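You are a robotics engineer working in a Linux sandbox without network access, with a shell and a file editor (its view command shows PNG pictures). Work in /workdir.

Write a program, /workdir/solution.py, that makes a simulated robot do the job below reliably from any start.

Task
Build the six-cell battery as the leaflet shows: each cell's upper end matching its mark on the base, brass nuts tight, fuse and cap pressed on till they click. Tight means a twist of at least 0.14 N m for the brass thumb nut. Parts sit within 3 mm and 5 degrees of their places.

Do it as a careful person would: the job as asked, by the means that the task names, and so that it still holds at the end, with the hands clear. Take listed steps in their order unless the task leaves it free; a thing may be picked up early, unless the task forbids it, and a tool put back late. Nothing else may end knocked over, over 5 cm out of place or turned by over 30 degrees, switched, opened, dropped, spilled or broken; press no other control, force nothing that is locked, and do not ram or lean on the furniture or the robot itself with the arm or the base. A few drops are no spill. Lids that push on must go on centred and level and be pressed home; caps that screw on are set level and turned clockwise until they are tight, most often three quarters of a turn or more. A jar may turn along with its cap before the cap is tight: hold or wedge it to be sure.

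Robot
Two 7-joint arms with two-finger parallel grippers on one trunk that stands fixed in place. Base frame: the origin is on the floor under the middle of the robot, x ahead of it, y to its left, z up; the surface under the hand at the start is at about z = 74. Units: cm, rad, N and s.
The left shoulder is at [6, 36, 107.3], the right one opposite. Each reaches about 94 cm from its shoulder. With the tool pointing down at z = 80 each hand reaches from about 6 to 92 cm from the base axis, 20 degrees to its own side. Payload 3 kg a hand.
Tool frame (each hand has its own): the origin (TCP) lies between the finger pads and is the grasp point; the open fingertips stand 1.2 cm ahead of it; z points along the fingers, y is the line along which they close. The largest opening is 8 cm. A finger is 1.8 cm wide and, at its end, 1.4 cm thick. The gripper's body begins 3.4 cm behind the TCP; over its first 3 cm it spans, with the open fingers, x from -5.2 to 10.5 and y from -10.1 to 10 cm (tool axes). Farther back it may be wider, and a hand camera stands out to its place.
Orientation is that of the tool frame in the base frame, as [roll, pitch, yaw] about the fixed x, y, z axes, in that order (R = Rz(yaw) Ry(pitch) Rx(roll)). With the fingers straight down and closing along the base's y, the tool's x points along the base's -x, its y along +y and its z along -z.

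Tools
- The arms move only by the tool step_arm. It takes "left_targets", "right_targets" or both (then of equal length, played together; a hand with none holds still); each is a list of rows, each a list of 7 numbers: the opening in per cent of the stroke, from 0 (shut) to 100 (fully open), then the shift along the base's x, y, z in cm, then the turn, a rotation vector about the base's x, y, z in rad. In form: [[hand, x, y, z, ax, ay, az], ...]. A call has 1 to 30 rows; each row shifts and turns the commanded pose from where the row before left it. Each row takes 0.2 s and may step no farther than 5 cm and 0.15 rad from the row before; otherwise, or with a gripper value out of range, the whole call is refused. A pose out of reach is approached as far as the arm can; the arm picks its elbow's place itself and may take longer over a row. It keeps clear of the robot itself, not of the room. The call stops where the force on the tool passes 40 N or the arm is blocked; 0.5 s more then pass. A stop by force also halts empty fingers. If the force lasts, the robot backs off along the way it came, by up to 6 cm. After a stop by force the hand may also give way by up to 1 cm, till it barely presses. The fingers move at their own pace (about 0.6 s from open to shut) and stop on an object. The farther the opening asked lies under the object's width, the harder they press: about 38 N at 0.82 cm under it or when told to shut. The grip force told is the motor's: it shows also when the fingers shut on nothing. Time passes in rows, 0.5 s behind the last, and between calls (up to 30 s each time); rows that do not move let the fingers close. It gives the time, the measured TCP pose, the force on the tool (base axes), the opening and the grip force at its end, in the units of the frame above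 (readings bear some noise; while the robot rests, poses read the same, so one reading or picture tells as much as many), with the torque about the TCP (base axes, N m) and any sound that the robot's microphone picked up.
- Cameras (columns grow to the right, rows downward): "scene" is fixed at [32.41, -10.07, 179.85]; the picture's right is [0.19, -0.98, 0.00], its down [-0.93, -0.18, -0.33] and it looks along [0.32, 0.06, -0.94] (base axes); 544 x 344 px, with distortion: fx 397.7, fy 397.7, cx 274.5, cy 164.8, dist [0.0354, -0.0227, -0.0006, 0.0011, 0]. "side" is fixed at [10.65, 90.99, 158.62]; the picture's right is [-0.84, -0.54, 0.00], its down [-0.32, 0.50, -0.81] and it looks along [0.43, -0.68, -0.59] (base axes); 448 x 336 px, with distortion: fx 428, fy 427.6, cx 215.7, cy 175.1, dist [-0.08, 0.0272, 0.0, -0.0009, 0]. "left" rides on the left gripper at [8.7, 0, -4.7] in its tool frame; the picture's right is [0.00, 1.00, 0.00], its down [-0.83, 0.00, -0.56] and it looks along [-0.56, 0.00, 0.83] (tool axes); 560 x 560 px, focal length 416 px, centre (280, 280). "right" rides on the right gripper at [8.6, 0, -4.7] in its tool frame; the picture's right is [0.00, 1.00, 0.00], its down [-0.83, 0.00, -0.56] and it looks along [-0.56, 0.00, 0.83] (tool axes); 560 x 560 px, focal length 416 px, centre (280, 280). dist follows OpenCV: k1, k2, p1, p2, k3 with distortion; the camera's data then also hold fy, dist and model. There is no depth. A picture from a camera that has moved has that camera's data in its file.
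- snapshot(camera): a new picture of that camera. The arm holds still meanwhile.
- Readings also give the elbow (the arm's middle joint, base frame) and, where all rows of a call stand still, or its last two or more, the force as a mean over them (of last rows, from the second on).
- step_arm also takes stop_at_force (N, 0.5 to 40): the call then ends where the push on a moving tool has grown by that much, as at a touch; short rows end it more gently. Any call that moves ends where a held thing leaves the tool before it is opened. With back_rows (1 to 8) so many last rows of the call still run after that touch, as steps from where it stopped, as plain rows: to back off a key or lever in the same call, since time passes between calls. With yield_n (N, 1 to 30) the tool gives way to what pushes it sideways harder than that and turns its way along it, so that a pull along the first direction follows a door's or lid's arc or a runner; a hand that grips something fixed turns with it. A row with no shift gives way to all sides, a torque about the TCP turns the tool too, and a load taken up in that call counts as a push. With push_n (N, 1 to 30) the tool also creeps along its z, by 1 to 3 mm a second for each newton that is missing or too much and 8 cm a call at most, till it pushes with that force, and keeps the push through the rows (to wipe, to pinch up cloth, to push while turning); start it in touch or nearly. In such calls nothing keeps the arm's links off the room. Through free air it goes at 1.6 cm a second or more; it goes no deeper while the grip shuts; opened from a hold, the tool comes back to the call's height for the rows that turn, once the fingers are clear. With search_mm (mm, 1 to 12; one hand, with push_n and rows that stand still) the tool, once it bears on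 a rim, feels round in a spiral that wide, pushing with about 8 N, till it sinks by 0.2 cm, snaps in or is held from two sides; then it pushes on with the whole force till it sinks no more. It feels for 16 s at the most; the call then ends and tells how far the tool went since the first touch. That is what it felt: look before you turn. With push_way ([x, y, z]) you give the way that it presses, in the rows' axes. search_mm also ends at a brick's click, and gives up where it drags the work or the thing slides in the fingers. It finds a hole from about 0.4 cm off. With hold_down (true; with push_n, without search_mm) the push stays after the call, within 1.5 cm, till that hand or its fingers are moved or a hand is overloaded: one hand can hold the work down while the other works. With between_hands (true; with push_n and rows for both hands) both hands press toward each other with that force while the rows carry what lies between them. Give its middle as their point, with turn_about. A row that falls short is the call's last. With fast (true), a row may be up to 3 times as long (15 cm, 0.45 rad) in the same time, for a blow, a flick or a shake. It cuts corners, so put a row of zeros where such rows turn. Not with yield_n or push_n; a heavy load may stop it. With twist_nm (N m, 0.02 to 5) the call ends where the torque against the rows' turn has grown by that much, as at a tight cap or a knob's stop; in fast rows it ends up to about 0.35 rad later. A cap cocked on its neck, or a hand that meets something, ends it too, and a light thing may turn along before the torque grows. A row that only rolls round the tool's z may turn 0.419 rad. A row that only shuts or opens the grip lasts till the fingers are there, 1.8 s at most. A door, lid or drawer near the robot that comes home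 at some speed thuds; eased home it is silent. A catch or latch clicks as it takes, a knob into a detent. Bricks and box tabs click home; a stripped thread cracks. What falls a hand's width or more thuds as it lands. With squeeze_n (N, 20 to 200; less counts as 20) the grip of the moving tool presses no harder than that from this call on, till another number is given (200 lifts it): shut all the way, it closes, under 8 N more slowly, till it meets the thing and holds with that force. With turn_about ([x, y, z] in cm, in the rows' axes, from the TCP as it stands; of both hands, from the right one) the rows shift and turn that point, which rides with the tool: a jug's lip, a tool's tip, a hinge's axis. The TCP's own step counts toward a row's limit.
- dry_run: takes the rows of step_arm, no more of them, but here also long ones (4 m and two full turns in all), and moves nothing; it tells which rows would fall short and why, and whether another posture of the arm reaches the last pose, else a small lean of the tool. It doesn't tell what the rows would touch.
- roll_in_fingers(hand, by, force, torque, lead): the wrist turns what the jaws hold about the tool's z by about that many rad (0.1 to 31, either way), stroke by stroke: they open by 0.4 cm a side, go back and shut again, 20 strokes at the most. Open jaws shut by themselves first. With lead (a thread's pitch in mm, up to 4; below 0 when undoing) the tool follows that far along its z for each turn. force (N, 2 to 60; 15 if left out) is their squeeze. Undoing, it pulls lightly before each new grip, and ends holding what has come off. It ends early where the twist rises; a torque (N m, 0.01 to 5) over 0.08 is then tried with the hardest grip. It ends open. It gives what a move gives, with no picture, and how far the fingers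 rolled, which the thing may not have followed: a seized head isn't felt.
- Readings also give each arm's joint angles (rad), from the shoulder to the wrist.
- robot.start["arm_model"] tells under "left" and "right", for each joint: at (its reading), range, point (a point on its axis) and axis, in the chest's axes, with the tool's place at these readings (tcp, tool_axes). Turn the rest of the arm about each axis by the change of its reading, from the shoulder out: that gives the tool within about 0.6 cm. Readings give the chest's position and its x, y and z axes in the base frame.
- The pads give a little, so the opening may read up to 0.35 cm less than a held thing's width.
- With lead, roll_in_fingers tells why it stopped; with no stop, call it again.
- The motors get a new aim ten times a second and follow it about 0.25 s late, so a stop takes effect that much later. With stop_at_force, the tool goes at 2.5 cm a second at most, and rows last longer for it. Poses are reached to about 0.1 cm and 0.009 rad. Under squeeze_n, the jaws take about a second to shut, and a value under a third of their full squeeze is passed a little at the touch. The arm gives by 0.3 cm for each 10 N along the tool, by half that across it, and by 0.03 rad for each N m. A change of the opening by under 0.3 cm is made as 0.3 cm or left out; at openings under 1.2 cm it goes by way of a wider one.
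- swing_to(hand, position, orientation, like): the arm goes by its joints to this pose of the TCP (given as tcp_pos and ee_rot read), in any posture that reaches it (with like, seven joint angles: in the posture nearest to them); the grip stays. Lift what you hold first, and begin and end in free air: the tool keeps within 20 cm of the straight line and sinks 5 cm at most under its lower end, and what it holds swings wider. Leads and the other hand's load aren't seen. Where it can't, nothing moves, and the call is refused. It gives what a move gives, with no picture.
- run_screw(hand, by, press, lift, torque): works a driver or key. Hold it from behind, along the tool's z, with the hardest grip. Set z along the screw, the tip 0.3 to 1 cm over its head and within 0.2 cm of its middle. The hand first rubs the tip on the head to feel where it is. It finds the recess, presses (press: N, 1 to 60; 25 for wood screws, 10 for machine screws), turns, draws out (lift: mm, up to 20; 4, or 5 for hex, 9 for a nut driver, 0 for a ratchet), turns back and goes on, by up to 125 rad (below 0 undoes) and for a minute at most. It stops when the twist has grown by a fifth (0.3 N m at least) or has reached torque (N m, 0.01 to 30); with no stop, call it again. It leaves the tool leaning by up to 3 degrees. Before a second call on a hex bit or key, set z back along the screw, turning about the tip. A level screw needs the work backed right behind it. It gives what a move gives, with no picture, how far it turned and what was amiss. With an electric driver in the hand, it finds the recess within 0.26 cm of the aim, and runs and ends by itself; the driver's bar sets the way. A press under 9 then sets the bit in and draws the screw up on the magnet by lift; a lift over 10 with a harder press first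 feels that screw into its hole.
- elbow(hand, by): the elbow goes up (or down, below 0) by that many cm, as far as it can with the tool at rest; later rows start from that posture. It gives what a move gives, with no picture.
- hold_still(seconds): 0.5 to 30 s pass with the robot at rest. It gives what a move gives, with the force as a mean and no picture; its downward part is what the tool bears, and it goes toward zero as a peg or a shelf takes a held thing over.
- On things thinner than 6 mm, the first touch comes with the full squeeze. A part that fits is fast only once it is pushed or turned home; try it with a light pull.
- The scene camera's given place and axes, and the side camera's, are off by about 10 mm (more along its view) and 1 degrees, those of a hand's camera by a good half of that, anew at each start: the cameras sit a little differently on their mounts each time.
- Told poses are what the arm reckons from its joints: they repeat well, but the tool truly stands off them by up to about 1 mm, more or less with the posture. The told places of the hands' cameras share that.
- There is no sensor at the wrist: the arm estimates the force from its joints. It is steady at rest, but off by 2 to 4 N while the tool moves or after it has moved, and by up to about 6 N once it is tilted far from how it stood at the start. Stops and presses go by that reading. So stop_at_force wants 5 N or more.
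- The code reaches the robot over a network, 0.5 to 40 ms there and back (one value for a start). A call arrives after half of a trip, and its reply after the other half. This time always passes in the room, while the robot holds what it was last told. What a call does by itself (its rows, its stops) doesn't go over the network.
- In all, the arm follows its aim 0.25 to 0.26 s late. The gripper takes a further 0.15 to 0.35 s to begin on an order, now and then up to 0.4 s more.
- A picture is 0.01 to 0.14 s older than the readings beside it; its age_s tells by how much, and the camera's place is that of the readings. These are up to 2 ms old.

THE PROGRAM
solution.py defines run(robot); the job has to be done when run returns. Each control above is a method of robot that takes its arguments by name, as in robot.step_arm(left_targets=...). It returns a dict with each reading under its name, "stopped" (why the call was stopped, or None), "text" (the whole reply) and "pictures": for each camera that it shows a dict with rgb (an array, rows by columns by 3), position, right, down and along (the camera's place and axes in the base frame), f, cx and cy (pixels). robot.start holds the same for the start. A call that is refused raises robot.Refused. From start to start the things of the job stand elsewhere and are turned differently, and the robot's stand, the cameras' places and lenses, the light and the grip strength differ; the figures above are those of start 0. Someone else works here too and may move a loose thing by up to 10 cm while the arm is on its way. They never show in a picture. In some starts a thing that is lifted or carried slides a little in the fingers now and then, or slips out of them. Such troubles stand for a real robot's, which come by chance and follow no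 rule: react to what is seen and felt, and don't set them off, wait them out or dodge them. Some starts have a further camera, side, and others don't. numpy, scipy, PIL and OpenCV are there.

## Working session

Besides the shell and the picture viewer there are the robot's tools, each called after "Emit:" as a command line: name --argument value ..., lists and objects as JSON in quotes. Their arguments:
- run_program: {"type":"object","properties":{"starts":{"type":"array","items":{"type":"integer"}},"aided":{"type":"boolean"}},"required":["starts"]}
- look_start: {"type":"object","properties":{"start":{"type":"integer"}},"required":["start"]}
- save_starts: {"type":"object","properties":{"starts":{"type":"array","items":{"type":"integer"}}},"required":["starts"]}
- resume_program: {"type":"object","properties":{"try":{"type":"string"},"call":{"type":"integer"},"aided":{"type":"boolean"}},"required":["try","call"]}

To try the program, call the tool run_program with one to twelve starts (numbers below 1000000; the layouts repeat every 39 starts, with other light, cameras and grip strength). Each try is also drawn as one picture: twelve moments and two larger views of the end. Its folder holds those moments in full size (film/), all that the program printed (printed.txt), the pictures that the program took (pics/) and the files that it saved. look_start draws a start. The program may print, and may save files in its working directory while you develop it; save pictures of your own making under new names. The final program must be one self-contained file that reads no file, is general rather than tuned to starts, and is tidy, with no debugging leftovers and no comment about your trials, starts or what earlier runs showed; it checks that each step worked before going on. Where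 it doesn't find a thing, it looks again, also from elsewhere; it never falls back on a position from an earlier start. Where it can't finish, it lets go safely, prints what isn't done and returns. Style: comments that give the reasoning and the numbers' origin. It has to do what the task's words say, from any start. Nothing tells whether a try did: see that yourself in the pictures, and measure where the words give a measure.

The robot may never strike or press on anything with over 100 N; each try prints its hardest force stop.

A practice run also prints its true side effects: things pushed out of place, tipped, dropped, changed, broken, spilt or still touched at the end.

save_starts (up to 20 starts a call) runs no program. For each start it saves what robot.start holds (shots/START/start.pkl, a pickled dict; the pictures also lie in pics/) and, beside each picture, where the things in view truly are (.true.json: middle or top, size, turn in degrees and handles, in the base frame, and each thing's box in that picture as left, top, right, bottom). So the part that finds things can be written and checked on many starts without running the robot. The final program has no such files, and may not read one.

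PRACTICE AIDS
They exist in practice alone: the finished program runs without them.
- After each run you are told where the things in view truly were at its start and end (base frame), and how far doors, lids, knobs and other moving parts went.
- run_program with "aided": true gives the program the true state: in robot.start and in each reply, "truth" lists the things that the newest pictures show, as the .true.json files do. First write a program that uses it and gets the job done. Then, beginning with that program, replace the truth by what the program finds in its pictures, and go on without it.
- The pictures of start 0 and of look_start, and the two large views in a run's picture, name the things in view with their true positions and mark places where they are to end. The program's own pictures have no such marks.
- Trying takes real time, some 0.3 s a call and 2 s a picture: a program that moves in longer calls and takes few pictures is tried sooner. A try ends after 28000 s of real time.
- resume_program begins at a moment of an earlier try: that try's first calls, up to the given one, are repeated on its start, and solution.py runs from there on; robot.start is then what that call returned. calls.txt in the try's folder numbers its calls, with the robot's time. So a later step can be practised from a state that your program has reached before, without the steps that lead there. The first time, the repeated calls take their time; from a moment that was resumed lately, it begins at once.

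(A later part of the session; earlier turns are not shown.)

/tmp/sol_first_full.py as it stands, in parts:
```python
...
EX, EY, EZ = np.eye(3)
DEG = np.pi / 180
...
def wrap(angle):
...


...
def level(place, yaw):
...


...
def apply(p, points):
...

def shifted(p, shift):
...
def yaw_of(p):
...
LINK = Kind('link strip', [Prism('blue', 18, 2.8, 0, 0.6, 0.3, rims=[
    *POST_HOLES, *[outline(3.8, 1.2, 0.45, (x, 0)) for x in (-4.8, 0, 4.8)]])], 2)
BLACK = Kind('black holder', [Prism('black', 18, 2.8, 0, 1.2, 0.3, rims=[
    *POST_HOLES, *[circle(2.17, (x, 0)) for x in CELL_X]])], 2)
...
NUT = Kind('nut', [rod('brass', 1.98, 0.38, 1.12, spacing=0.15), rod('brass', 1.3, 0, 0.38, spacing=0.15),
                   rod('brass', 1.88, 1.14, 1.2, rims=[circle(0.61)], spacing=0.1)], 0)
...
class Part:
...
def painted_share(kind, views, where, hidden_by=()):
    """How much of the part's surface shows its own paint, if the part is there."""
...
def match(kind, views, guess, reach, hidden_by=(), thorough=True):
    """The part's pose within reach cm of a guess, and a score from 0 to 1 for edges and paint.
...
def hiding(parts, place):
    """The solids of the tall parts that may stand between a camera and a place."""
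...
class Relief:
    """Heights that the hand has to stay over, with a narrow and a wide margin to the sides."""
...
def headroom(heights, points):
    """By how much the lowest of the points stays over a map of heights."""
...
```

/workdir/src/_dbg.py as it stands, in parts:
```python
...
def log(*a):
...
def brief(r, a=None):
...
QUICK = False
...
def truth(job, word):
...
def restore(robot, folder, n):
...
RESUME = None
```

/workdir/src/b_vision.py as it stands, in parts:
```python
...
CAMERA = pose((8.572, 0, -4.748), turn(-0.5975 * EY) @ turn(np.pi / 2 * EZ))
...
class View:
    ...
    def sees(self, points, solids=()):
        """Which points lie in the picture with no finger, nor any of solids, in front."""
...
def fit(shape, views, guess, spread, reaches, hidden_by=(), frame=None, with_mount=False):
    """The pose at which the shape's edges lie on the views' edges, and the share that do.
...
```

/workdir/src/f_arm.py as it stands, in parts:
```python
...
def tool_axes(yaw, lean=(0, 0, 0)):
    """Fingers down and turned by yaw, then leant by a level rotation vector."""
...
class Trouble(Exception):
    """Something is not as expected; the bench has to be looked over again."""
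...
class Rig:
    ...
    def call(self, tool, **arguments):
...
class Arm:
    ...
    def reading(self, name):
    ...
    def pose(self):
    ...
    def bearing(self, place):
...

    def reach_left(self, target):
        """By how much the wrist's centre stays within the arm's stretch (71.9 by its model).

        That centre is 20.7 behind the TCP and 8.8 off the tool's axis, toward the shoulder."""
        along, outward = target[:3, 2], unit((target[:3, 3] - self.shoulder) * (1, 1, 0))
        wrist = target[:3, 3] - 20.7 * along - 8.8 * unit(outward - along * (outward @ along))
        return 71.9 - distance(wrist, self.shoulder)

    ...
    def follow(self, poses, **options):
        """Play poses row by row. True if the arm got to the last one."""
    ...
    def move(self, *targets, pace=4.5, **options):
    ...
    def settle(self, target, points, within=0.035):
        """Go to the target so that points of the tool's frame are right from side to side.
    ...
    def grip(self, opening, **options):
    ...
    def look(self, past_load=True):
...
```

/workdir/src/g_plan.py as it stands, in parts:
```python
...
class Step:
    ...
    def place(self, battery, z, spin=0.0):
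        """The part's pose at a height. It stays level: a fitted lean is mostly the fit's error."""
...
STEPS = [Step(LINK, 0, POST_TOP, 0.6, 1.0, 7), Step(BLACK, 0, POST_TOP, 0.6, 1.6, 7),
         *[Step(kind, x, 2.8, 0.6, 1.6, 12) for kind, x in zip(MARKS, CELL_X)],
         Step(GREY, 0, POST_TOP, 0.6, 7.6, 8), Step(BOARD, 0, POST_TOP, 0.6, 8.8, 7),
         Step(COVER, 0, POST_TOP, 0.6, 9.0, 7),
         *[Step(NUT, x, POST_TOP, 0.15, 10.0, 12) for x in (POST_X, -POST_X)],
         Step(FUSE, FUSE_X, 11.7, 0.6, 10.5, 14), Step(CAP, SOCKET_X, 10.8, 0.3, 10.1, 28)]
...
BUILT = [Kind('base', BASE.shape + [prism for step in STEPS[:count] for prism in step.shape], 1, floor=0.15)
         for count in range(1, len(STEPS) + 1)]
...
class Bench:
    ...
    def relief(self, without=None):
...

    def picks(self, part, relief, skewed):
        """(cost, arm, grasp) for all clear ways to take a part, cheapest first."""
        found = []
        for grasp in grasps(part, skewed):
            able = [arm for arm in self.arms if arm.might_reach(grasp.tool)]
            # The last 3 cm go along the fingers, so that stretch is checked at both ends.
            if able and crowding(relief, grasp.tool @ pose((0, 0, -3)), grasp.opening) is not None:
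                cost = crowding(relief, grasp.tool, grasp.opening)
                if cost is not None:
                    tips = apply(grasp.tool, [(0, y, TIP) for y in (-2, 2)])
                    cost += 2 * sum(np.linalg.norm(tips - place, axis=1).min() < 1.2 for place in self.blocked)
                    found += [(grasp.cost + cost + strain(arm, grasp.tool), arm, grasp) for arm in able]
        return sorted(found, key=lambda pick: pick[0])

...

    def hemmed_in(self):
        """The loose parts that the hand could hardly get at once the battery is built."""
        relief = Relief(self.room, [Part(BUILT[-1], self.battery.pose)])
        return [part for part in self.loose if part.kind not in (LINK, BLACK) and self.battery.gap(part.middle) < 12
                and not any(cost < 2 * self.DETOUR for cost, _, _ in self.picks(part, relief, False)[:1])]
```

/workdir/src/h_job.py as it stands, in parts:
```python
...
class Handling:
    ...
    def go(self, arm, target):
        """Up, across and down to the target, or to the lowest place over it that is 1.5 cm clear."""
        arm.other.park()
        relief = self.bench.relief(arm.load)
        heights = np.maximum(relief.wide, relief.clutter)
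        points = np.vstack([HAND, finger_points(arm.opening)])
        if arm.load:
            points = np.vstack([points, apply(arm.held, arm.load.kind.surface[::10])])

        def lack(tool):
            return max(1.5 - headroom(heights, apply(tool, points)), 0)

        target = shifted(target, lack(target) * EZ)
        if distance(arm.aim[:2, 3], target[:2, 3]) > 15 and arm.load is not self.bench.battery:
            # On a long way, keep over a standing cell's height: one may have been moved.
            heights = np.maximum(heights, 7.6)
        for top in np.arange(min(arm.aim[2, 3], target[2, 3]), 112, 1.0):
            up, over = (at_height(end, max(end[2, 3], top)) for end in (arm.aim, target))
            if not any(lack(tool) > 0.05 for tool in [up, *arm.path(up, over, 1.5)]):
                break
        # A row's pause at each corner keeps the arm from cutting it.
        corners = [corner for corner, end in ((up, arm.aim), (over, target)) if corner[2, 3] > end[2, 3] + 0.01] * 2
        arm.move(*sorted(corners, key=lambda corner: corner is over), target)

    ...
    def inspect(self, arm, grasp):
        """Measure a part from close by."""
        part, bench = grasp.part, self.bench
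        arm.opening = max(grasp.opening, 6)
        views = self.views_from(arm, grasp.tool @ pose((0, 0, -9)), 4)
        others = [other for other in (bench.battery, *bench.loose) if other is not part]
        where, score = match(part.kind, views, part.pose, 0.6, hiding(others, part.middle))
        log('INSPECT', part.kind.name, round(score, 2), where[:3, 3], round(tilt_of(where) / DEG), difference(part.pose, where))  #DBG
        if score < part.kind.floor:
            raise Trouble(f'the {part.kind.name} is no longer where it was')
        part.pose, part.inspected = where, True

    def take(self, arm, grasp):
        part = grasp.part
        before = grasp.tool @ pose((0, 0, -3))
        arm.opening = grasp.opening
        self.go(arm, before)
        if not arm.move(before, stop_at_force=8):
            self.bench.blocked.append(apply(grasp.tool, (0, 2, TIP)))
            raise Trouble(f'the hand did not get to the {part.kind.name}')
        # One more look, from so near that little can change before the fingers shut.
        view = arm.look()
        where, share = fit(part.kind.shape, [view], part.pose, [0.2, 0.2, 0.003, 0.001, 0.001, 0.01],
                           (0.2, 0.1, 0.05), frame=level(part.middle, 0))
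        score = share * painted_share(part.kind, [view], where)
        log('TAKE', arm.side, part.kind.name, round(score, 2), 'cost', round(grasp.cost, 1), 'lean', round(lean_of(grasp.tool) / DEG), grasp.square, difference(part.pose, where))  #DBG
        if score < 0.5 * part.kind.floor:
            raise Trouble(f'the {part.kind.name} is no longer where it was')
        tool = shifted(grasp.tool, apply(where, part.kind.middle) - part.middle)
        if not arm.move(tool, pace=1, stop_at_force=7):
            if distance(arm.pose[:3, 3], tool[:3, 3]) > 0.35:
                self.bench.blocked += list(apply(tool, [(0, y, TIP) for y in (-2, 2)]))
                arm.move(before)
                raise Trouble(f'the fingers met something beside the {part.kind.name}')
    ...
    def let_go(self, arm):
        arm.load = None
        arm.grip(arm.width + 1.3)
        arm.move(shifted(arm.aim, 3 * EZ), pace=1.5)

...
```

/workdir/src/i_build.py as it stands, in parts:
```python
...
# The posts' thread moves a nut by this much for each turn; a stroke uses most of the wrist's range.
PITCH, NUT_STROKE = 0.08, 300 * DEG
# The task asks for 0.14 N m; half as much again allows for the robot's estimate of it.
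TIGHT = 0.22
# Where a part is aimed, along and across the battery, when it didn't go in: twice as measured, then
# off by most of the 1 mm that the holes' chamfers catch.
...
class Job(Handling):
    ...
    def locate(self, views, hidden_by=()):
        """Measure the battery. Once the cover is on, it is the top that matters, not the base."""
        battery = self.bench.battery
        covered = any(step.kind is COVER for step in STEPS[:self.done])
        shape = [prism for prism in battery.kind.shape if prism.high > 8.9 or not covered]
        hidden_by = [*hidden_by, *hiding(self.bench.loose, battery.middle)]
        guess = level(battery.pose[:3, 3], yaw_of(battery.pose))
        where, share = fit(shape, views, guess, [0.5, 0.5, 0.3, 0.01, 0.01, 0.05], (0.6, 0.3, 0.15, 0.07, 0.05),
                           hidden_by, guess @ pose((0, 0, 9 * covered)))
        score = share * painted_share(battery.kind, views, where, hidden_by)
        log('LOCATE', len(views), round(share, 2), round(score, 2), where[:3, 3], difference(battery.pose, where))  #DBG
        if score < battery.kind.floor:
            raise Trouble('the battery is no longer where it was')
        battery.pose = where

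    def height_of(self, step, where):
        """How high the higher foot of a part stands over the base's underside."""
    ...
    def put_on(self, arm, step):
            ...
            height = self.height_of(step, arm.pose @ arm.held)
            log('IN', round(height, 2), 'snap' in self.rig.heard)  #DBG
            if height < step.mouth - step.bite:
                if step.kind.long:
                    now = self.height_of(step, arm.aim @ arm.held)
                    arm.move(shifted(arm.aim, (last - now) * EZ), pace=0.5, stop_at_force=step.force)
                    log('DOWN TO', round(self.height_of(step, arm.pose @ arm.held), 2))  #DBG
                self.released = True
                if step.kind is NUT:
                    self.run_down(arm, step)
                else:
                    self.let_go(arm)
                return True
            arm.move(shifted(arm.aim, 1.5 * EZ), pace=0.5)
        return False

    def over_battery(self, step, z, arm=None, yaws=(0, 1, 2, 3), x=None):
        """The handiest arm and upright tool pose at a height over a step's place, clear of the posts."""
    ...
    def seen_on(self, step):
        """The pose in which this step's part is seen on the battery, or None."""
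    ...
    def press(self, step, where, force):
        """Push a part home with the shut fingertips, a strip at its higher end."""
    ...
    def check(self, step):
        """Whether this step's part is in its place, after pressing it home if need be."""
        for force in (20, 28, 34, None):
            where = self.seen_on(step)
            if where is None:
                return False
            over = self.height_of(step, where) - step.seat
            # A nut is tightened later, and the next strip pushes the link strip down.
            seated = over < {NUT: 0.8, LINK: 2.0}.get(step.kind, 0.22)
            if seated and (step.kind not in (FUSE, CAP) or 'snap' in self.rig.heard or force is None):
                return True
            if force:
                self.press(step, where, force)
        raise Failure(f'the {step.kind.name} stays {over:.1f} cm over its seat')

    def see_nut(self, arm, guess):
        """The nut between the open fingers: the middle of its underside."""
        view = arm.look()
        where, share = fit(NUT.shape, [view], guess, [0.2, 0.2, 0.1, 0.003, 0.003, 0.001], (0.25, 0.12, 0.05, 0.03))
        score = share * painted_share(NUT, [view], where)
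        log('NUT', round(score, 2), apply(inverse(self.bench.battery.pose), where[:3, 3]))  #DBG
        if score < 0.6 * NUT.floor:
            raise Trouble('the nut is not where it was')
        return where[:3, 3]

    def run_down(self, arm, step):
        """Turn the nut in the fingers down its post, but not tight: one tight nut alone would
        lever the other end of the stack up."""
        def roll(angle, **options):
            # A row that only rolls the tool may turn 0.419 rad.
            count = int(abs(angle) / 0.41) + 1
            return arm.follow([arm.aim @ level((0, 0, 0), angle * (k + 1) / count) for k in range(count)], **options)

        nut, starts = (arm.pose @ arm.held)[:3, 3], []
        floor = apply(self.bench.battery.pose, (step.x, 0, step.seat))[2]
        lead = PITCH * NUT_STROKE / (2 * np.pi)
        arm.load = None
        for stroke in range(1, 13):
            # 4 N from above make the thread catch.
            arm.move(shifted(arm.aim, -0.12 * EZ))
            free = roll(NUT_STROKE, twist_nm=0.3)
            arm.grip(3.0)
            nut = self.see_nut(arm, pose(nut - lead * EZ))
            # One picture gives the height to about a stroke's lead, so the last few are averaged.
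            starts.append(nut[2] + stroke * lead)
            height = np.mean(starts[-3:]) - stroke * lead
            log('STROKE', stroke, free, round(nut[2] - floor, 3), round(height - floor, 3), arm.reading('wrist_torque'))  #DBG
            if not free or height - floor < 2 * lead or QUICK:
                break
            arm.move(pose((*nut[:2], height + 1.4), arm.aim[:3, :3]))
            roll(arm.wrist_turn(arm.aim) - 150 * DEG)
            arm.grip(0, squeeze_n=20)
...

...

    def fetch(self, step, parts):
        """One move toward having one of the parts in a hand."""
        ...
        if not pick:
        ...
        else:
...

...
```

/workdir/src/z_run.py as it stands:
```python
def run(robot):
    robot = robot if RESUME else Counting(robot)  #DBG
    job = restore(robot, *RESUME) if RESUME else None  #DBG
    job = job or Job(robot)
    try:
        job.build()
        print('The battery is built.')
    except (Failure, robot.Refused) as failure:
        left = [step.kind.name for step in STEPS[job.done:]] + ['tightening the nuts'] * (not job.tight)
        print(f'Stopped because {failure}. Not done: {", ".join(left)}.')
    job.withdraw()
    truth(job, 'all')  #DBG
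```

View /tmp/a.png

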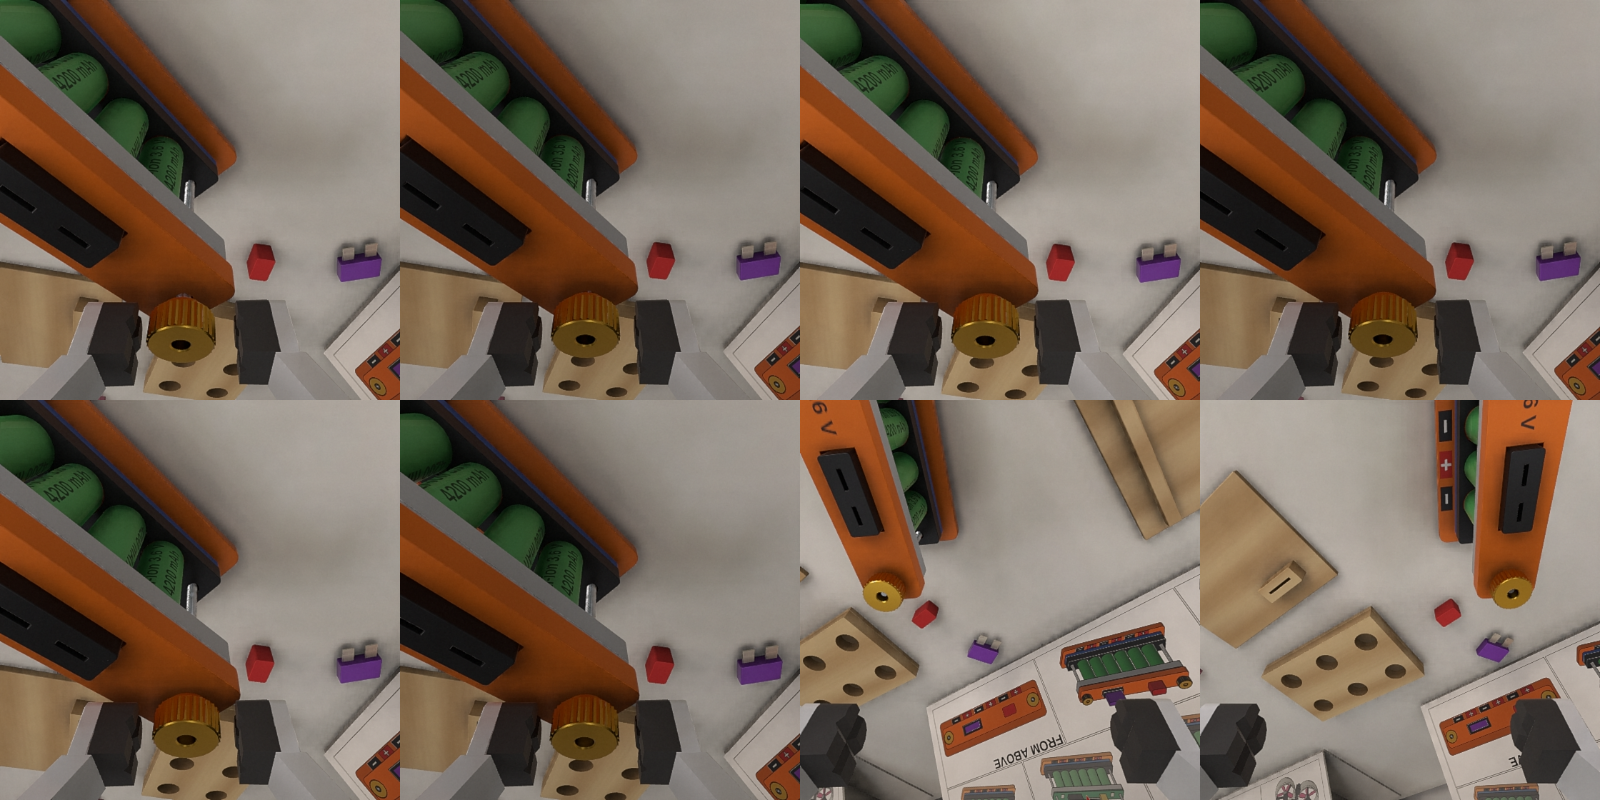

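```bash
cd /workdir && python3 - <<'E'
s=open('src/i_build.py').read()
old=s[s.index("    def run_down(self"):s.index("    def fetch(self")]
new='''    def stroke(self, arm, nut, angle):
        """Turn the nut in the fingers clockwise and open them. Gives where it is then."""
        # 4 N from above make the thread catch. A row that only rolls the tool may turn 0.419 rad.
        arm.move(shifted(arm.aim, -0.12 * EZ))
        count = int(angle / 0.41) + 1
        arm.follow([arm.aim @ level((0, 0, 0), angle * (k + 1) / count) for k in range(count)], twist_nm=0.3)
        arm.grip(NUT_OPENING)
        return self.see_nut(arm, nut - PITCH * angle / (2 * np.pi) * EZ)

    def run_down(self, arm, nut, depth):
        """Screw the nut between the open fingers so much further down its post."""
        count = int(depth / PITCH * 2 * np.pi / NUT_STROKE + 0.9)
        for _ in range(0 if QUICK else count):
            angle = min(depth / PITCH * 2 * np.pi / count, NUT_STROKE)
            arm.move(pose(nut + NUT_GRIP, arm.aim[:3, :3]))
            arm.move(pose(nut + NUT_GRIP, arm.upright(nut, angle / 2)))
            arm.grip(0, squeeze_n=20)
            nut = self.stroke(arm, nut, angle)
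        return nut

    def reach_for_nut(self, step, where):
        """Bring open fingers round a nut that was seen on its post. Gives the arm and the nut's place."""
        arm, _ = self.over_battery(step, step.seat + 1.4)
        tool = pose(where[:3, 3] + NUT_GRIP, arm.upright(where[:3, 3], 0))
        arm.opening = NUT_OPENING
        self.go(arm, tool)
        arm.move(tool, pace=1, stop_at_force=8)
        return arm, self.see_nut(arm, where[:3, 3])

    def tighten(self, step, fully):
        """Screw a nut down to half a turn over the cover, and then, if asked, till it is tight."""
        where = self.seen_on(step)
        if where is None:
            raise Trouble('a nut was not seen on its post')
        gap = self.height_of(step, where) - step.seat
        arm, nut = self.reach_for_nut(step, where)
        nut = self.run_down(arm, nut, gap - PITCH / 2)
        for tries_left in range(4)[::-1] if fully and not QUICK else ():
            arm.move(pose(nut + NUT_GRIP, arm.upright(nut, 0)))
            arm.settle(pose(nut + NUT_GRIP, arm.aim[:3, :3]), np.zeros((1, 3)), 0.05)
            reply = self.rig.call('roll_in_fingers', hand=arm.side, by=16, force=15, torque=TIGHT, lead=10 * PITCH)
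            arm.aim, arm.opening = arm.pose, arm.width
            log('ROLLED', brief(reply)[-250:])  #DBG
            if 'twist' in reply['text']:
                break
            if not tries_left:
                raise Trouble('a nut did not come tight')
            nut = self.see_nut(arm, nut)
        arm.move(shifted(arm.aim, 3 * EZ), pace=1.5)
        truth(self, 'all')  #DBG

    def tighten_nuts(self):
        """The stack rests on the cells, 2 cm inside the posts, so one nut alone would lever its far
        end up. Hence neither is tightened before the other is nearly down, and the first one again."""
        first, second = [step for step in STEPS if step.kind is NUT]
        for step, fully in ((second, False), (first, True), (second, True), (first, True)):
            self.tighten(step, fully)
        self.tight = True
        return True

'''
s=s.replace(old,new)
s=s.replace('''    def see_nut(self, arm, guess):
        """The nut between the open fingers: the middle of its underside."""
        view = arm.look()
        where, share = fit(NUT.shape, [view], guess,''','''    def see_nut(self, arm, guess):
        """The nut between the open fingers: the middle of its underside."""
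        view = arm.look()
        where, share = fit(NUT.shape, [view], pose(guess),''')
s=s.replace('''                if step.kind is NUT:
                    self.run_down(arm, step)
                else:
                    self.let_go(arm)
''','''                if step.kind is NUT:
                    # Of the 0.5 cm down to the cover, half is enough to have it safely on the thread.
                    arm.load = None
                    self.run_down(arm, self.stroke(arm, (arm.pose @ arm.held)[:3, 3], NUT_STROKE), 0.2)
                self.let_go(arm)
''')
s=s.replace('''PITCH, NUT_STROKE = 0.08, 300 * DEG
''','''PITCH, NUT_STROKE = 0.08, 300 * DEG
# The TCP over a nut's underside, so that the fingertips keep 2 mm off the cover, and the opening round it.
NUT_GRIP, NUT_OPENING = 1.4 * EZ, 3.0
''')
s=s.replace('''            seated = over < {NUT: 0.8, LINK: 2.0}.get(step.kind, 0.22)''','''            seated = over < {NUT: 0.42 + QUICK, LINK: 2.0}.get(step.kind, 0.22)''')
s=s.replace('''            if force:
                self.press(step, where, force)
''','''            if force and step.kind is NUT:
                arm, nut = self.reach_for_nut(step, where)
                self.run_down(arm, nut, 0.13)
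                self.let_go(arm)
            elif force:
                self.press(step, where, force)
''')
old=s[s.index("        where, share = fit(shape, views, guess, [0.5"):s.index("        log('LOCATE'")]
new='''        where, score = guess, 0.0
        for reaches in ((0.6, 0.3, 0.15, 0.07, 0.05), (1.8, 1.2, 0.6, 0.3, 0.15, 0.07, 0.05)):
            found, share = fit(shape, views, guess, np.array([1, 1, 0.5, 0.015, 0.015, 0.1]) * reaches[0], reaches,
                               hidden_by, guess @ pose((0, 0, 9 * covered)))
            where, score = max((where, score), (found, share * painted_share(battery.kind, views, found, hidden_by)),
                               key=lambda fit: fit[1])
            if score > 2.5 * battery.kind.floor:
                break
'''
s=s.replace(old,new)
open('src/i_build.py','w').write(s)
s=open('src/f_arm.py').read()
s=s.replace('''    def reach_left(self''','''    def upright(self, place, wrist_turn):
        """The axes of fingers that point down at a place, with the last joint turned by so much."""
        return tool_axes(self.bearing(place) - self.sign * 45 * DEG + wrist_turn)

    def reach_left(self''')
open('src/f_arm.py','w').write(s)
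s=open('src/h_job.py').read()
s=s.replace('''        arm.load = None
        arm.grip(arm.width + 1.3)
''','''        if arm.load:
            arm.load = None
            arm.grip(arm.width + 1.3)
''')
s=s.replace('''        view = arm.look()
        where, share = fit(part.kind.shape, [view], part.pose, [0.2, 0.2, 0.003, 0.001, 0.001, 0.01],
                           (0.2, 0.1, 0.05), frame=level(part.middle, 0))
        score = share * painted_share(part.kind, [view], where)
''','''        view, hidden_by = arm.look(), self.bench.hiding(part)
        where, share = fit(part.kind.shape, [view], part.pose, [0.2, 0.2, 0.003, 0.001, 0.001, 0.01],
                           (0.2, 0.1, 0.05), hidden_by, level(part.middle, 0))
        score = share * painted_share(part.kind, [view], where, hidden_by)
        if view.sees(part.points, hidden_by).mean() < 0.3:
            where, score = part.pose, 1.0
''')
s=s.replace('''        others = [other for other in (bench.battery, *bench.loose) if other is not part]
        where, score = match(part.kind, views, part.pose, 0.6, hiding(others, part.middle))''','''        where, score = match(part.kind, views, part.pose, 0.6, self.bench.hiding(part))''')
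s=s.replace("        part, bench = grasp.part, self.bench\n        arm.opening = max","        part = grasp.part\n        arm.opening = max")
open('src/h_job.py','w').write(s)
s=open('src/g_plan.py').read()
s=s.replace('''    def picks(self''','''    def hiding(self, part):
        return hiding([other for other in (self.battery, *self.loose) if other is not part], part.middle)

    def picks(self''')
s=s.replace('''                    found += [(grasp.cost''','''                    sight = np.linspace(part.middle + EZ, apply(grasp.tool, CAMERA[:3, 3] - 5 * EZ), 20)
                    cost += 1.5 * (headroom(relief.narrow, sight) < 0)
                    found += [(grasp.cost''')
old=s[s.index("    def hemmed_in(self)"):]
new='''    def hemmed_in(self):
        """The loose parts that would be a good deal harder to take once the battery is built."""
        def cost(part, battery):
            return min([pick[0] for pick in self.picks(part, Relief(self.room, [battery]), False)], default=9)

        built = Part(BUILT[-1], self.battery.pose)
        return [part for part in self.loose if part.kind not in (LINK, BLACK) and self.battery.gap(part.middle) < 12
                and cost(part, built) > cost(part, self.battery) + (0.3 if part.kind is NUT else 1.2)]
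'''
s=s.replace(old,new)
open('src/g_plan.py','w').write(s)
s=open('src/i_build.py').read()
s=s.replace("*hiding(self.bench.loose, battery.middle)]","*self.bench.hiding(battery)]")
open('src/i_build.py','w').write(s)
E
python3 build.py --resume=023:669 --limit=900
```

```text
/workdir/runs/023_start36 669
2030 lines
```

Emit:
resume_program --try "023_start36" --call 669 --aided true

```text
start 36: the program ran to its end; ended at 1481 s after 403 calls; force stops 0; side effects: none; picture: runs/031_start36/film.png
truly, at the start (base frame, cm): battery base middle [62.4, -1.3, 79.4], turned -95.0 degrees; link strip middle [57.1, 22.3, 75.7], turned -90.0 degrees; black cell holder middle [69.1, 22.4, 76.0], turned -90.0 degrees; grey cell holder middle [39.3, -0.4, 74.6], turned 153.0 degrees; contact board middle [75.1, 22.4, 76.4], turned -90.0 degrees; battery cover middle [63.1, 22.4, 75.9], turned -90.0 degrees; lithium cell middle [46.2, -10.5, 77.5], turned 89.0 degrees; lithium cell middle [68.6, -20.6, 78.1], turned -93.0 degrees; lithium cell middle [79.9, -24.5, 77.5], turned -46.0 degrees; lithium cell middle [74.1, -15.7, 78.1], turned -93.0 degrees; lithium cell middle [73.9, -2.3, 77.5], turned -17.0 degrees; lithium cell middle [68.4, -25.8, 78.1], turned -93.0 degrees; brass thumb nut middle [53.7, -4.9, 74.6], turned 130.0 degrees; brass thumb nut middle [51.0, 0.9, 74.6], turned -24.0 degrees; purple fuse middle [78.8, -5.7, 74.4], turned 29.0 degrees; red socket cap middle [71.4, -7.3, 74.8], turned 94.0 degrees
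truly, at the end (base frame, cm): battery base middle [57.8, 3.6, 79.4], turned -43.0 degrees; link strip middle [57.8, 3.7, 75.3], turned -43.0 degrees; black cell holder middle [57.8, 3.6, 76.2], turned -43.0 degrees; grey cell holder middle [57.8, 3.6, 82.2], turned 136.0 degrees; contact board middle [57.8, 3.6, 83.8], turned -44.0 degrees; battery cover middle [57.8, 3.7, 83.5], turned -44.0 degrees; lithium cell middle [56.9, 4.5, 79.1], turned 31.0 degrees; lithium cell middle [58.7, 2.9, 79.1], turned -17.0 degrees; lithium cell middle [60.4, 1.2, 79.1], turned 74.0 degrees; lithium cell middle [62.2, -0.5, 79.1], turned -17.0 degrees; brass thumb nut middle [63.7, -2.0, 84.6], turned -81.0 degrees; brass thumb nut middle [51.8, 9.3, 84.6], turned 97.0 degrees; purple fuse middle [78.8, -5.7, 74.4], turned 29.0 degrees; red socket cap middle [71.4, -7.3, 74.8], turned 94.0 degrees; blue case middle [49.5, 53.5, 75.5], turned -90.0 degrees; blue thumb nut middle [59.9, -56.5, 79.9], turned -90.0 degrees
Stopped because out of real time. Not done: fuse, cap, tightening the nuts.
```

```bash
cd /workdir; ./ls_ "" 330 | grep -v STATE | sed -E 's/plus|minus//; s/ cell\[[^]]*\]y-?[0-9]+t[0-9]+//g' | cut -c1-260 | head -150
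```

```text
   1.1 FOUND base[58.   3.9 74.6]t0s0.00 nut[53.7 -4.8 74.9]t0s0.00 nut[51.1  1.  74.9]t1s0.00 cap[71.4 -7.2 75. ]t1s0.00 fuse[79.  -6.1 74.7]t1s0.00
   3.5 PICK 0.43 right nut
   6.0 INSPECT nut 0.75 [53.672 -4.731 74.172] 1 [-0.004  0.063  0.056  0.015  0.019  0.   ]
   6.3 PICK 0.45 right nut
   7.4 TAKE right nut 0.69 cost 0.0 lean 1 True [-0.016 -0.026  0.    -0.     0.     0.   ]
   8.6 GRIP 1.91 1.95
   9.9 HELD nut 0.51 1 [-0.034  0.006  0.012 -0.014 -0.023  0.003]
  10.0 PUT right nut (0, 0) ((3.2443675509288026), 10.0)
  14.3 LOCATE 2 0.63 0.5 [57.913  3.948 74.051] [-0.081  0.046  0.043  0.007  0.005 -0.005]
  15.6 HELD nut 0.65 0 [-0.034 -0.039  0.02  -0.01  -0.003  0.   ]
  16.9 HELD nut 0.65 0 [-0.009 -0.033  0.015 -0.013 -0.006  0.   ]
  17.3 LOCATE 3 0.51 0.42 [57.939  3.951 74.086] [ 0.019  0.017  0.035 -0.    -0.004 -0.001]
  18.8 AT [ 8.513  0.039 11.25   7.916 -0.023 11.25 ]
  23.1 HELD nut 0.58 0 [-0.019 -0.038  0.019 -0.01   0.001  0.   ]
  23.1 IN 10.59 False
  38.3 NUT 0.5 [ 8.277  0.07  10.526]
  58.6 NUT 0.52 [ 8.279  0.073 10.458]
  77.2 NUT 0.53 [ 8.269  0.081 10.401]
  92.6 NUT 0.52 [ 8.271  0.096 10.338]
  94.6 LOCATE 2 0.73 0.63 [58.002  3.95  74.229] [ 0.052  0.037  0.142 -0.007  0.004  0.006]
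  94.8 SEEN nut 0.47 [ 7.849 -0.056 10.223  8.449 -0.056 10.231]
  95.3 TRUTH base[58.0, 3.8, 79.4]y-35t0 nut[64.7, -1.0, 84.8]y154t0 nut[51.0, 0.9, 74.6]y-24t0
  95.6 PICK 2.86 right nut
  97.8 INSPECT nut 0.72 [51.08   1.092 74.112] 2 [ 0.013  0.04  -0.041 -0.046  0.02  -0.   ]
  98.1 PICK 2.76 right nut
  99.0 TAKE right nut 0.57 cost 0.8 lean 21 True [ 0.012  0.105  0.003  0.    -0.    -0.   ]
  99.8 GRIP 1.91 1.95
 101.0 HELD nut 0.55 9 [-0.144 -0.163  0.071  0.007 -0.006 -0.   ]
 101.0 PUT right nut (0, 0) None
 102.6 STAGE 0.62
 104.9 HELD nut 0.46 27 [-0.108 -0.158  0.053  0.016 -0.008  0.   ]
 105.8 DOWN nut [50.093 -8.042 74.   ] 29
 106.7 PICK 0.42 left nut
 110.7 INSPECT nut 0.8 [50.099 -8.281 73.991] 2 [-0.112 -0.211 -0.009  0.04   0.012 -0.   ]
 111.1 PICK 0.5 left nut
 112.2 TAKE left nut 0.0 cost 0.1 lean 2 True [0. 0. 0. 0. 0. 0.]
 112.2 TROUBLE the nut is no longer where it was
 112.7 TRUTH base[58.0, 3.8, 79.4]y-35t0 link strip[57.9, 3.8, 75.3]y-35t0 black cell holder[58.0, 3.8, 76.2]y-35t0 contact board[58.0, 3.8, 83.8]y-35t0 cover[58.0, 3.8, 83.5]y-35t0 nut[64.7, -1.0, 84.8]y154t0 nut[44.
 132.1 SURVEYED
 144.0 FOUND base[58.   3.8 74.6]t0s0.37 nut[ 44.6 -10.5  74.8]t0s0.68 cap[71.5 -7.1 74.9]t1s0.86 fuse[79.  -6.  74.7]t1s0.69
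 146.4 PICK 0.43 right nut
 148.4 INSPECT nut 0.74 [ 44.536 -10.402  74.11 ] 2 [-0.024  0.062  0.064 -0.001  0.031  0.   ]
 148.7 PICK 0.47 right nut
 149.7 TAKE right nut 0.73 cost 0.1 lean 2 True [-0.029  0.044 -0.001 -0.    -0.    -0.   ]
 150.6 GRIP 1.91 1.95
 151.5 HELD nut 0.63 0 [-0.064 -0.041  0.076  0.    -0.008  0.   ]
 151.7 PUT right nut (0, 0) ((3.4859577391918233), 10.0)
 155.7 LOCATE 2 0.67 0.55 [58.014  3.936 74.13 ] [-0.096  0.106  0.128  0.011  0.003  0.   ]
 156.5 HELD nut 0.63 0 [-0.047 -0.083  0.056 -0.001 -0.008  0.   ]
 157.7 HELD nut 0.63 0 [-0.031 -0.095  0.065 -0.001 -0.008 -0.   ]
 158.1 LOCATE 3 0.6 0.5 [58.005  3.931 74.122] [-0.004 -0.009 -0.008 -0.001  0.001 -0.001]
 158.1 AT [-7.93   0.094 11.141 -8.494 -0.111 11.14 ]
 162.0 HELD nut 0.65 0 [-0.025 -0.068  0.086 -0.008 -0.     0.   ]
 162.0 IN 10.4 False
 175.3 NUT 0.64 [-8.272  0.175 10.437]
 195.8 NUT 0.72 [-8.262  0.196 10.397]
 219.0 NUT 0.71 [-8.22   0.227 10.342]
 244.3 NUT 0.68 [-8.227  0.258 10.261]
 246.7 LOCATE 2 0.64 0.55 [58.248  3.932 74.23 ] [ 0.197  0.142  0.108 -0.009 -0.013 -0.006]
 246.8 SEEN nut 0.75 [-8.562 -0.025 10.272 -7.962 -0.025 10.266]
 247.2 TRUTH base[58.1, 3.8, 79.4]y-36t0 nut[64.7, -1.0, 84.8]y153t0 nut[51.4, 8.6, 84.8]y45t0
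 248.9 LOCATE 2 0.66 0.53 [58.248  3.96  74.228] [-0.015  0.023 -0.002  0.002 -0.     0.   ]
 248.9 SEEN nut 0.77 [-8.572 -0.02  10.283 -7.972 -0.02  10.274]
 251.2 NUT 0.59 [-8.307 -0.078 10.263]
 274.3 NUT 0.71 [-8.31  -0.008 10.234]
 294.0 NUT 0.7 [-8.333  0.103 10.176]
 317.8 NUT 0.7 [-8.366  0.178 10.11 ]
 341.1 NUT 0.72 [-8.393  0.417 10.078]
 341.8 TRUTH base[58.0, 4.0, 79.4]y-38t0 link strip[58.0, 4.0, 75.3]y-38t0 black cell holder[58.0, 4.0, 76.2]y-38t0 grey cell holder[58.0, 4.0, 82.3]y142t1 contact board[58.0, 4.0, 83.9]y-38t1 cover[58.0, 4.0, 83.6]y-38t1 nut[64.5, -1.1, 84.8]y151t0 nut[51.6, 
 343.5 LOCATE 2 0.64 0.42 [58.116  4.092 74.328] [-0.183  0.03   0.102  0.002  0.001 -0.035]
 343.6 SEEN nut 0.46 [ 7.898 -0.024 10.061  8.498 -0.024 10.057]
 345.4 NUT 0.65 [ 8.186 -0.071 10.057]
 357.6 NUT 0.54 [ 8.158 -0.017 10.056]
 461.6 ROLLED t=994.4 L[39.92, 50.02, 110.04] F[0.8, -0.4, 0.3] w7.99 J[-0.4, -0.6, -0.0, 2.6, 0.0, 1.2, -0.4] R[64.51, -1.09, 85.68] F[0.0, -0.6, -0.2] w3.01 J[0.3, 0.7, 0.2, 1.7, -0.2, 0.8, -0.4] | fingers rolled: 16.005 / strokes: 7
 462.3 NUT 0.56 [ 8.174 -0.134  9.871]
 537.4 ROLLED t=1063.1 L[39.92, 50.02, 110.04] F[1.7, -0.6, 0.4] w7.99 J[-0.4, -0.6, -0.0, 2.6, 0.0, 1.2, -0.4] R[64.43, -1.41, 85.65] F[2.1, 0.4, 1.2] w3.13 J[0.3, 0.7, 0.2, 1.7, -0.2, 0.8, -0.4] | fingers rolled: 16.005 / strokes: 7
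 538.1 NUT 0.62 [ 8.254 -0.27   9.838]
 608.3 ROLLED t=1130.3 L[39.92, 50.01, 110.04] F[0.0, -2.4, 1.0] w7.99 J[-0.4, -0.6, -0.0, 2.6, 0.0, 1.2, -0.4] R[64.34, -1.4, 85.64] F[-1.5, 0.6, 1.2] w3.02 J[0.7, 0.7, -0.2, 1.7, 0.2, 0.8, 2.0] | fingers rolled: 15.551 / strokes: 7
 608.9 NUT 0.53 [ 8.325 -0.446  9.845]
 672.3 ROLLED t=1197.7 L[39.93, 50.01, 110.04] F[-0.2, -1.3, 1.1] w7.99 J[-0.4, -0.6, -0.0, 2.6, 0.0, 1.2, -0.4] R[64.3, -1.51, 85.61] F[1.6, 0.6, -1.0] w3.11 J[0.7, 0.7, -0.2, 1.7, 0.2, 0.8, 2.1] | fingers rolled: 15.533 / strokes: 6
 672.3 TROUBLE a nut did not come tight
 672.9 TRUTH base[58.1, 3.7, 79.4]y-41t0 link strip[58.0, 3.8, 75.3]y-41t0 black cell holder[58.1, 3.8, 76.2]y-40t0 grey cell holder[58.0, 3.7, 82.2]y139t0 contact board[58.0, 3.7, 83.8]y-41t0 cover[58.0, 3.8, 83.5]y-41t0 cell[62.6, -0.2, 79.1]y-
 691.4 SURVEYED
 700.5 FOUND base[58.   3.8 74.9]t0s0.50 cap[71.4 -7.1 74.9]t2s0.86 fuse[79.  -6.  74.6]t1s0.74
 704.0 LOCATE 2 0.75 0.66 [58.08   3.72  73.947] [ 0.137 -0.009 -0.397 -0.006 -0.006 -0.003]
 704.0 SEEN nut 0.67 [-8.509 -0.011 10.023 -7.909 -0.011 10.025]
 705.5 NUT 0.73 [-8.242 -0.025 10.07 ]
 706.2 TRUTH base[58.1, 3.7, 79.4]y-41t0 link strip[58.0, 3.8, 75.3]y-41t0 black cell holder[58.1, 3.8, 76.2]y-40t0 grey cell holder[58.0, 3.7, 82.2]y139t0 contact board[58.0, 3.7, 83.8]y-41t0 cover[58.0, 3.8, 83.5]y-41t0 cell[59.0, 3.0, 79.1]y-
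 707.9 LOCATE 2 0.79 0.69 [58.129  3.834 73.973] [-0.038  0.118  0.026  0.009  0.004  0.   ]
 708.1 SEEN nut 0.5 [ 7.931  0.    10.031  8.531  0.    10.039]
 709.5 NUT 0.53 [ 8.154 -0.011 10.073]
 790.0 ROLLED t=1331.7 L[63.94, -1.84, 85.61] F[1.9, -0.7, 0.8] w3.11 J[-0.0, 0.9, 0.8, 1.6, -0.7, 1.0, -3.4] R[39.95, -49.99, 110.02] F[-0.1, 1.5, -0.6] w7.99 J[-0.4, -0.6, -0.0, 2.6, 0.0, 1.2, -0.4] | fingers rolled: 15.533 / strokes: 6
 790.7 NUT 0.14 [ 8.114 -0.111 10.065]
 790.7 TROUBLE the nut is not where it was
 791.0 TRUTH base[57.9, 3.6, 79.4]y-42t0 link strip[57.9, 3.7, 75.3]y-42t0 black cell holder[57.9, 3.6, 76.2]y-42t0 grey cell holder[57.9, 3.6, 82.2]y138t0 contact board[57.9, 3.6, 83.8]y-42t0 cover[57.9, 3.7, 83.5]y-42t0 cell[62.3, -0.4, 79.1]y-
 810.3 SURVEYED
 823.0 FOUND base[57.8  3.8 74.8]t0s0.46 cap[71.5 -7.1 74.9]t1s0.77 fuse[79.  -6.1 74.7]t2s0.68
 827.6 LOCATE 2 0.77 0.68 [57.891  3.63  74.02 ] [ 0.13  -0.082 -0.16  -0.004 -0.002 -0.003]
 827.7 SEEN nut 0.7 [-8.514 -0.012 10.033 -7.914 -0.012 10.026]
 829.0 NUT 0.74 [-8.267  0.004 10.003]
 829.7 TRUTH base[57.9, 3.6, 79.4]y-42t0 link strip[57.9, 3.7, 75.3]y-42t0 black cell holder[57.9, 3.6, 76.2]y-42t0 grey cell holder[57.9, 3.6, 82.2]y138t0 contact board[57.9, 3.6, 83.8]y-42t0 cover[57.9, 3.7, 83.5]y-42t0 cell[58.8, 2.9, 79.1]y-
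 831.5 LOCATE 2 0.72 0.62 [57.912  3.715 74.013] [-0.041  0.077 -0.007  0.007  0.003  0.002]
 831.7 SEEN nut 0.5 [ 7.905 -0.003 10.036  8.505 -0.003 10.038]
 833.2 NUT 0.58 [ 8.165  0.056 10.056]
 907.0 ROLLED t=1477.0 L[63.75, -1.88, 85.63] F[1.4, -0.8, 0.2] w3.1 J[0.3, 0.7, 0.3, 1.6, -0.3, 0.9, -0.9] R[39.97, -50.01, 109.98] F[1.9, -1.4, -0.3] w7.99 J[-0.4, -0.6, 0.0, 2.6, 0.0, 1.2, -0.4] | fingers rolled: 16.005 / strokes: 7
 908.4 TRUTH base[57.8, 3.6, 79.4]y-43t0 link strip[57.8, 3.7, 75.3]y-43t0 black cell holder[57.8, 3.6, 76.2]y-43t0 grey cell holder[57.8, 3.6, 82.2]y136t0 contact board[57.8, 3.6, 83.8]y-44t0 cover[57.8, 3.7, 83.5]y-44t0 cell[62.2, -0.5, 79.1]y-
```

```bash
cd /workdir && ./lg | grep -E "TRUTH|ROLLED|roll_in" | tail -19 | sed -E 's/.*(TRUTH base[^t]*t[0-9]+).*(nut\[[^p]*) purple.*/\1 \2/; s/J\[[^]]*\]//g' | cut -c1-330; grep -rn "roll_in_fingers" exp/*.py | head -5; grep -h "twist" runs/01*/log.txt | cut -c1-420 | head -8
```

```text
 247.2 TRUTH base[58.1, 3.8, 79.4]y-36t0 nut[64.7, -1.0, 84.8]y153t0 nut[51.4, 8.6, 84.8]y45t0
TRUTH base[58.0, 4.0, 79.4]y-38t0 nut[51.6, 9.0, 84.6]y100t0
 461.6     +roll_in_fingers {'hand': 'right', 'by': 16, 'force': 15, 'torque': 0.22, 'lead': 0.8} t=994.4 R[64.51, -1.09, 85.68] F[0.0, -0.6, -0.2] w3.01  | fingers rolled: 16.005 / strokes: 7
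 461.6 ROLLED t=994.4 L[39.92, 50.02, 110.04] F[0.8, -0.4, 0.3] w7.99  R[64.51, -1.09, 85.68] F[0.0, -0.6, -0.2] w3.01  | fingers rolled: 16.005 / strokes: 7
 537.4     +roll_in_fingers {'hand': 'right', 'by': 16, 'force': 15, 'torque': 0.22, 'lead': 0.8} t=1063.1 R[64.43, -1.41, 85.65] F[2.1, 0.4, 1.2] w3.13  | fingers rolled: 16.005 / strokes: 7
 537.4 ROLLED t=1063.1 L[39.92, 50.02, 110.04] F[1.7, -0.6, 0.4] w7.99  R[64.43, -1.41, 85.65] F[2.1, 0.4, 1.2] w3.13  | fingers rolled: 16.005 / strokes: 7
 608.3     +roll_in_fingers {'hand': 'right', 'by': 16, 'force': 15, 'torque': 0.22, 'lead': 0.8} t=1130.3 R[64.34, -1.4, 85.64] F[-1.5, 0.6, 1.2] w3.02  | fingers rolled: 15.551 / strokes: 7
 608.3 ROLLED t=1130.3 L[39.92, 50.01, 110.04] F[0.0, -2.4, 1.0] w7.99  R[64.34, -1.4, 85.64] F[-1.5, 0.6, 1.2] w3.02  | fingers rolled: 15.551 / strokes: 7
 672.3     +roll_in_fingers {'hand': 'right', 'by': 16, 'force': 15, 'torque': 0.22, 'lead': 0.8} t=1197.7 R[64.3, -1.51, 85.61] F[1.6, 0.6, -1.0] w3.11  | fingers rolled: 15.533 / strokes: 6
 672.3 ROLLED t=1197.7 L[39.93, 50.01, 110.04] F[-0.2, -1.3, 1.1] w7.99  R[64.3, -1.51, 85.61] F[1.6, 0.6, -1.0] w3.11  | fingers rolled: 15.533 / strokes: 6
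TRUTH base[58.1, 3.7, 79.4]y-41t0 nut[51.8, 9.1, 84.6]y99t0
TRUTH base[58.1, 3.7, 79.4]y-41t0 nut[51.8, 9.1, 84.6]y99t0
 790.0     +roll_in_fingers {'hand': 'left', 'by': 16, 'force': 15, 'torque': 0.22, 'lead': 0.8} t=1331.7 L[63.94, -1.84, 85.61] F[1.9, -0.7, 0.8] w3.11  | fingers rolled: 15.533 / strokes: 6
 790.0 ROLLED t=1331.7 L[63.94, -1.84, 85.61] F[1.9, -0.7, 0.8] w3.11  R[39.95, -49.99, 110.02] F[-0.1, 1.5, -0.6] w7.99  | fingers rolled: 15.533 / strokes: 6
TRUTH base[57.9, 3.6, 79.4]y-42t0 nut[51.8, 9.1, 84.6]y98t0
TRUTH base[57.9, 3.6, 79.4]y-42t0 nut[51.8, 9.1, 84.6]y98t0
 907.0     +roll_in_fingers {'hand': 'left', 'by': 16, 'force': 15, 'torque': 0.22, 'lead': 0.8} t=1477.0 L[63.75, -1.88, 85.63] F[1.4, -0.8, 0.2] w3.1  | fingers rolled: 16.005 / strokes: 7
 907.0 ROLLED t=1477.0 L[63.75, -1.88, 85.63] F[1.4, -0.8, 0.2] w3.1  R[39.97, -50.01, 109.98] F[1.9, -1.4, -0.3] w7.99  | fingers rolled: 16.005 / strokes: 7
TRUTH base[57.8, 3.6, 79.4]y-43t0 nut[51.8, 9.3, 84.6]y97t0
exp/e4.py:22:            r=rig.call('roll_in_fingers',hand='right',by=31,force=15,torque=0.22,lead=0.8)
 386.9     roll_in_fingers {'hand': 'right', 'by': 31, 'force': 15, 'torque': 0.22, 'lead': 0.8} t=495.6 L[39.97, 49.97, 108.02] F[1.8, -0.3, 1.6] w4.75 R[61.63, -9.54, 85.45] F[0.8, 0.7, 1.2] w3.1 | fingers rolled: 10.559 / strokes: 6 / stopped: the twist at the wrist rose to the torque asked for
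stopped: the twist at the wrist rose to the torque asked for
  34.0     step_arm {'right_targets': 30, 'twist_nm': 0.1} t=322.4 L[39.96, 50.0, 108.0] F[-0.3, 1.0, 0.2] w4.75 R[61.27, -8.94, 86.22] F[0.4, 2.0, -0.6] w1.87 | 
  37.1     step_arm {'right_targets': 6, 'twist_nm': 0.1} t=324.5 L[39.95, 49.99, 108.01] F[0.0, 0.6, 0.5] w4.75 R[61.58, -8.71, 86.19] F[-0.8, 0.1, -0.2] w1.87 | 
  51.3     step_arm {'right_targets': 13, 'twist_nm': 0.1} t=332.6 L[39.94, 50.02, 108.0] F[-0.4, -0.3, 1.4] w4.75 R[61.81, -8.93, 86.24] F[0.3, 0.5, 3.1] w0.0 | stopped in row 2 (right hand): the torque grew by the amount asked; the commanded pose is now the measured one
  89.9     step_arm {'right_targets': 30, 'twist_nm': 0.1} t=371.9 L[39.98, 49.98, 108.0] F[1.1, 0.7, 1.0] w4.75 R[62.78, 7.05, 86.17] F[0.9, -0.8, -0.1] w1.87 | 
  93.4     step_arm {'right_targets': 6, 'twist_nm': 0.1} t=373.6 L[39.98, 49.99, 108.0] F[1.0, 0.9, 0.6] w4.75 R[62.81, 7.28, 86.17] F[2.0, 1.4, -1.0] w1.87 | stopped in row 4 (right hand): the torque grew by the amount asked; the commanded pose is now the measured one
 108.3     step_arm {'right_targets': 13, 'twist_nm': 0.1} t=383.0 L[39.97, 50.0, 107.99] F[0.4, 0.9, 1.2] w4.75 R[63.22, 6.93, 86.16] F[-1.1, 1.3, 0.4] w0.0 | stopped in row 8 (right hand): the torque grew by the amount asked; the commanded pose is now the measured one
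```

```bash
cd /workdir && ./lg | grep STATE | tr '\n' ';'; grep -n "roll_in" runs/031_start36/calls.txt; head -2 runs/031_start36/calls.txt
sed -i 's/a.aim = a.pose if t\[.aim.\] is None else t\[.aim.\]/a.aim = a.pose if t["aim"] is None or distance(t["aim"][:3, 3], a.pose[:3, 3]) > 0.3 else t["aim"]/' src/_dbg.py
cat > exp/d3.py <<'E'
def run(robot):
    job=restore(robot,*RESUME); arm=job.arms[1]
    first, second = [step for step in STEPS if step.kind is NUT]
    def tz():
        return job.rig.call('hold_still',seconds=0.5)['right_wrist_torque'][2]
    nut=job.see_nut(arm,arm.pose[:3,3]-NUT_GRIP)
    for k in range(5):
        arm.move(pose(nut+NUT_GRIP,arm.upright(nut,100*DEG)))
        a=tz(); arm.grip(0,squeeze_n=200); b=tz(); out=[]
        for j in range(8):
            y0=yaw_of(arm.pose)
            ok=arm.follow([arm.aim@level((0,0,0),0.14*(i+1)) for i in range(3)],twist_nm=0.35)
            out.append((ok,round(wrap(y0-yaw_of(arm.pose)),2),float(arm.reading('wrist_torque')[2]),tz()))
            if not ok: break
        arm.grip(3.0); c=tz()
        log('EXP',k,a,b,out,c,'crack' in job.rig.heard)
        nut=job.see_nut(arm,nut)
        truth(job,'nut')
E
```

```text
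   1.1 STATE 672 11;   6.0 STATE 680 11;   9.9 STATE 688 11;  92.9 STATE 732 11;  95.3 STATE 737 12;  97.8 STATE 742 12; 101.0 STATE 750 12; 106.4 STATE 757 12; 110.7 STATE 764 12; 112.7 STATE 769 12; 148.4 STATE 818 12; 151.6 STATE 826 12; 244.7 STATE 867 12; 247.2 STATE 872 13; 672.9 STATE 941 13; 791.0 STATE 1007 13;929:929 994.4 s roll_in_fingers
932:932 1063.1 s roll_in_fingers
935:935 1130.3 s roll_in_fingers
940:940 1197.7 s roll_in_fingers
1005:1005 1331.7 s roll_in_fingers
1069:1069 1477.0 s roll_in_fingers
1 2.2 s step_arm
2 4.7 s step_arm
```

```bash
cd /workdir && sed -i 's/for k in range(5)/for k in range(7)/' exp/d3.py && python3 build.py exp/d3.py --resume=031:872 --limit=900
```

```text
/workdir/runs/031_start36 872
2036 lines
```

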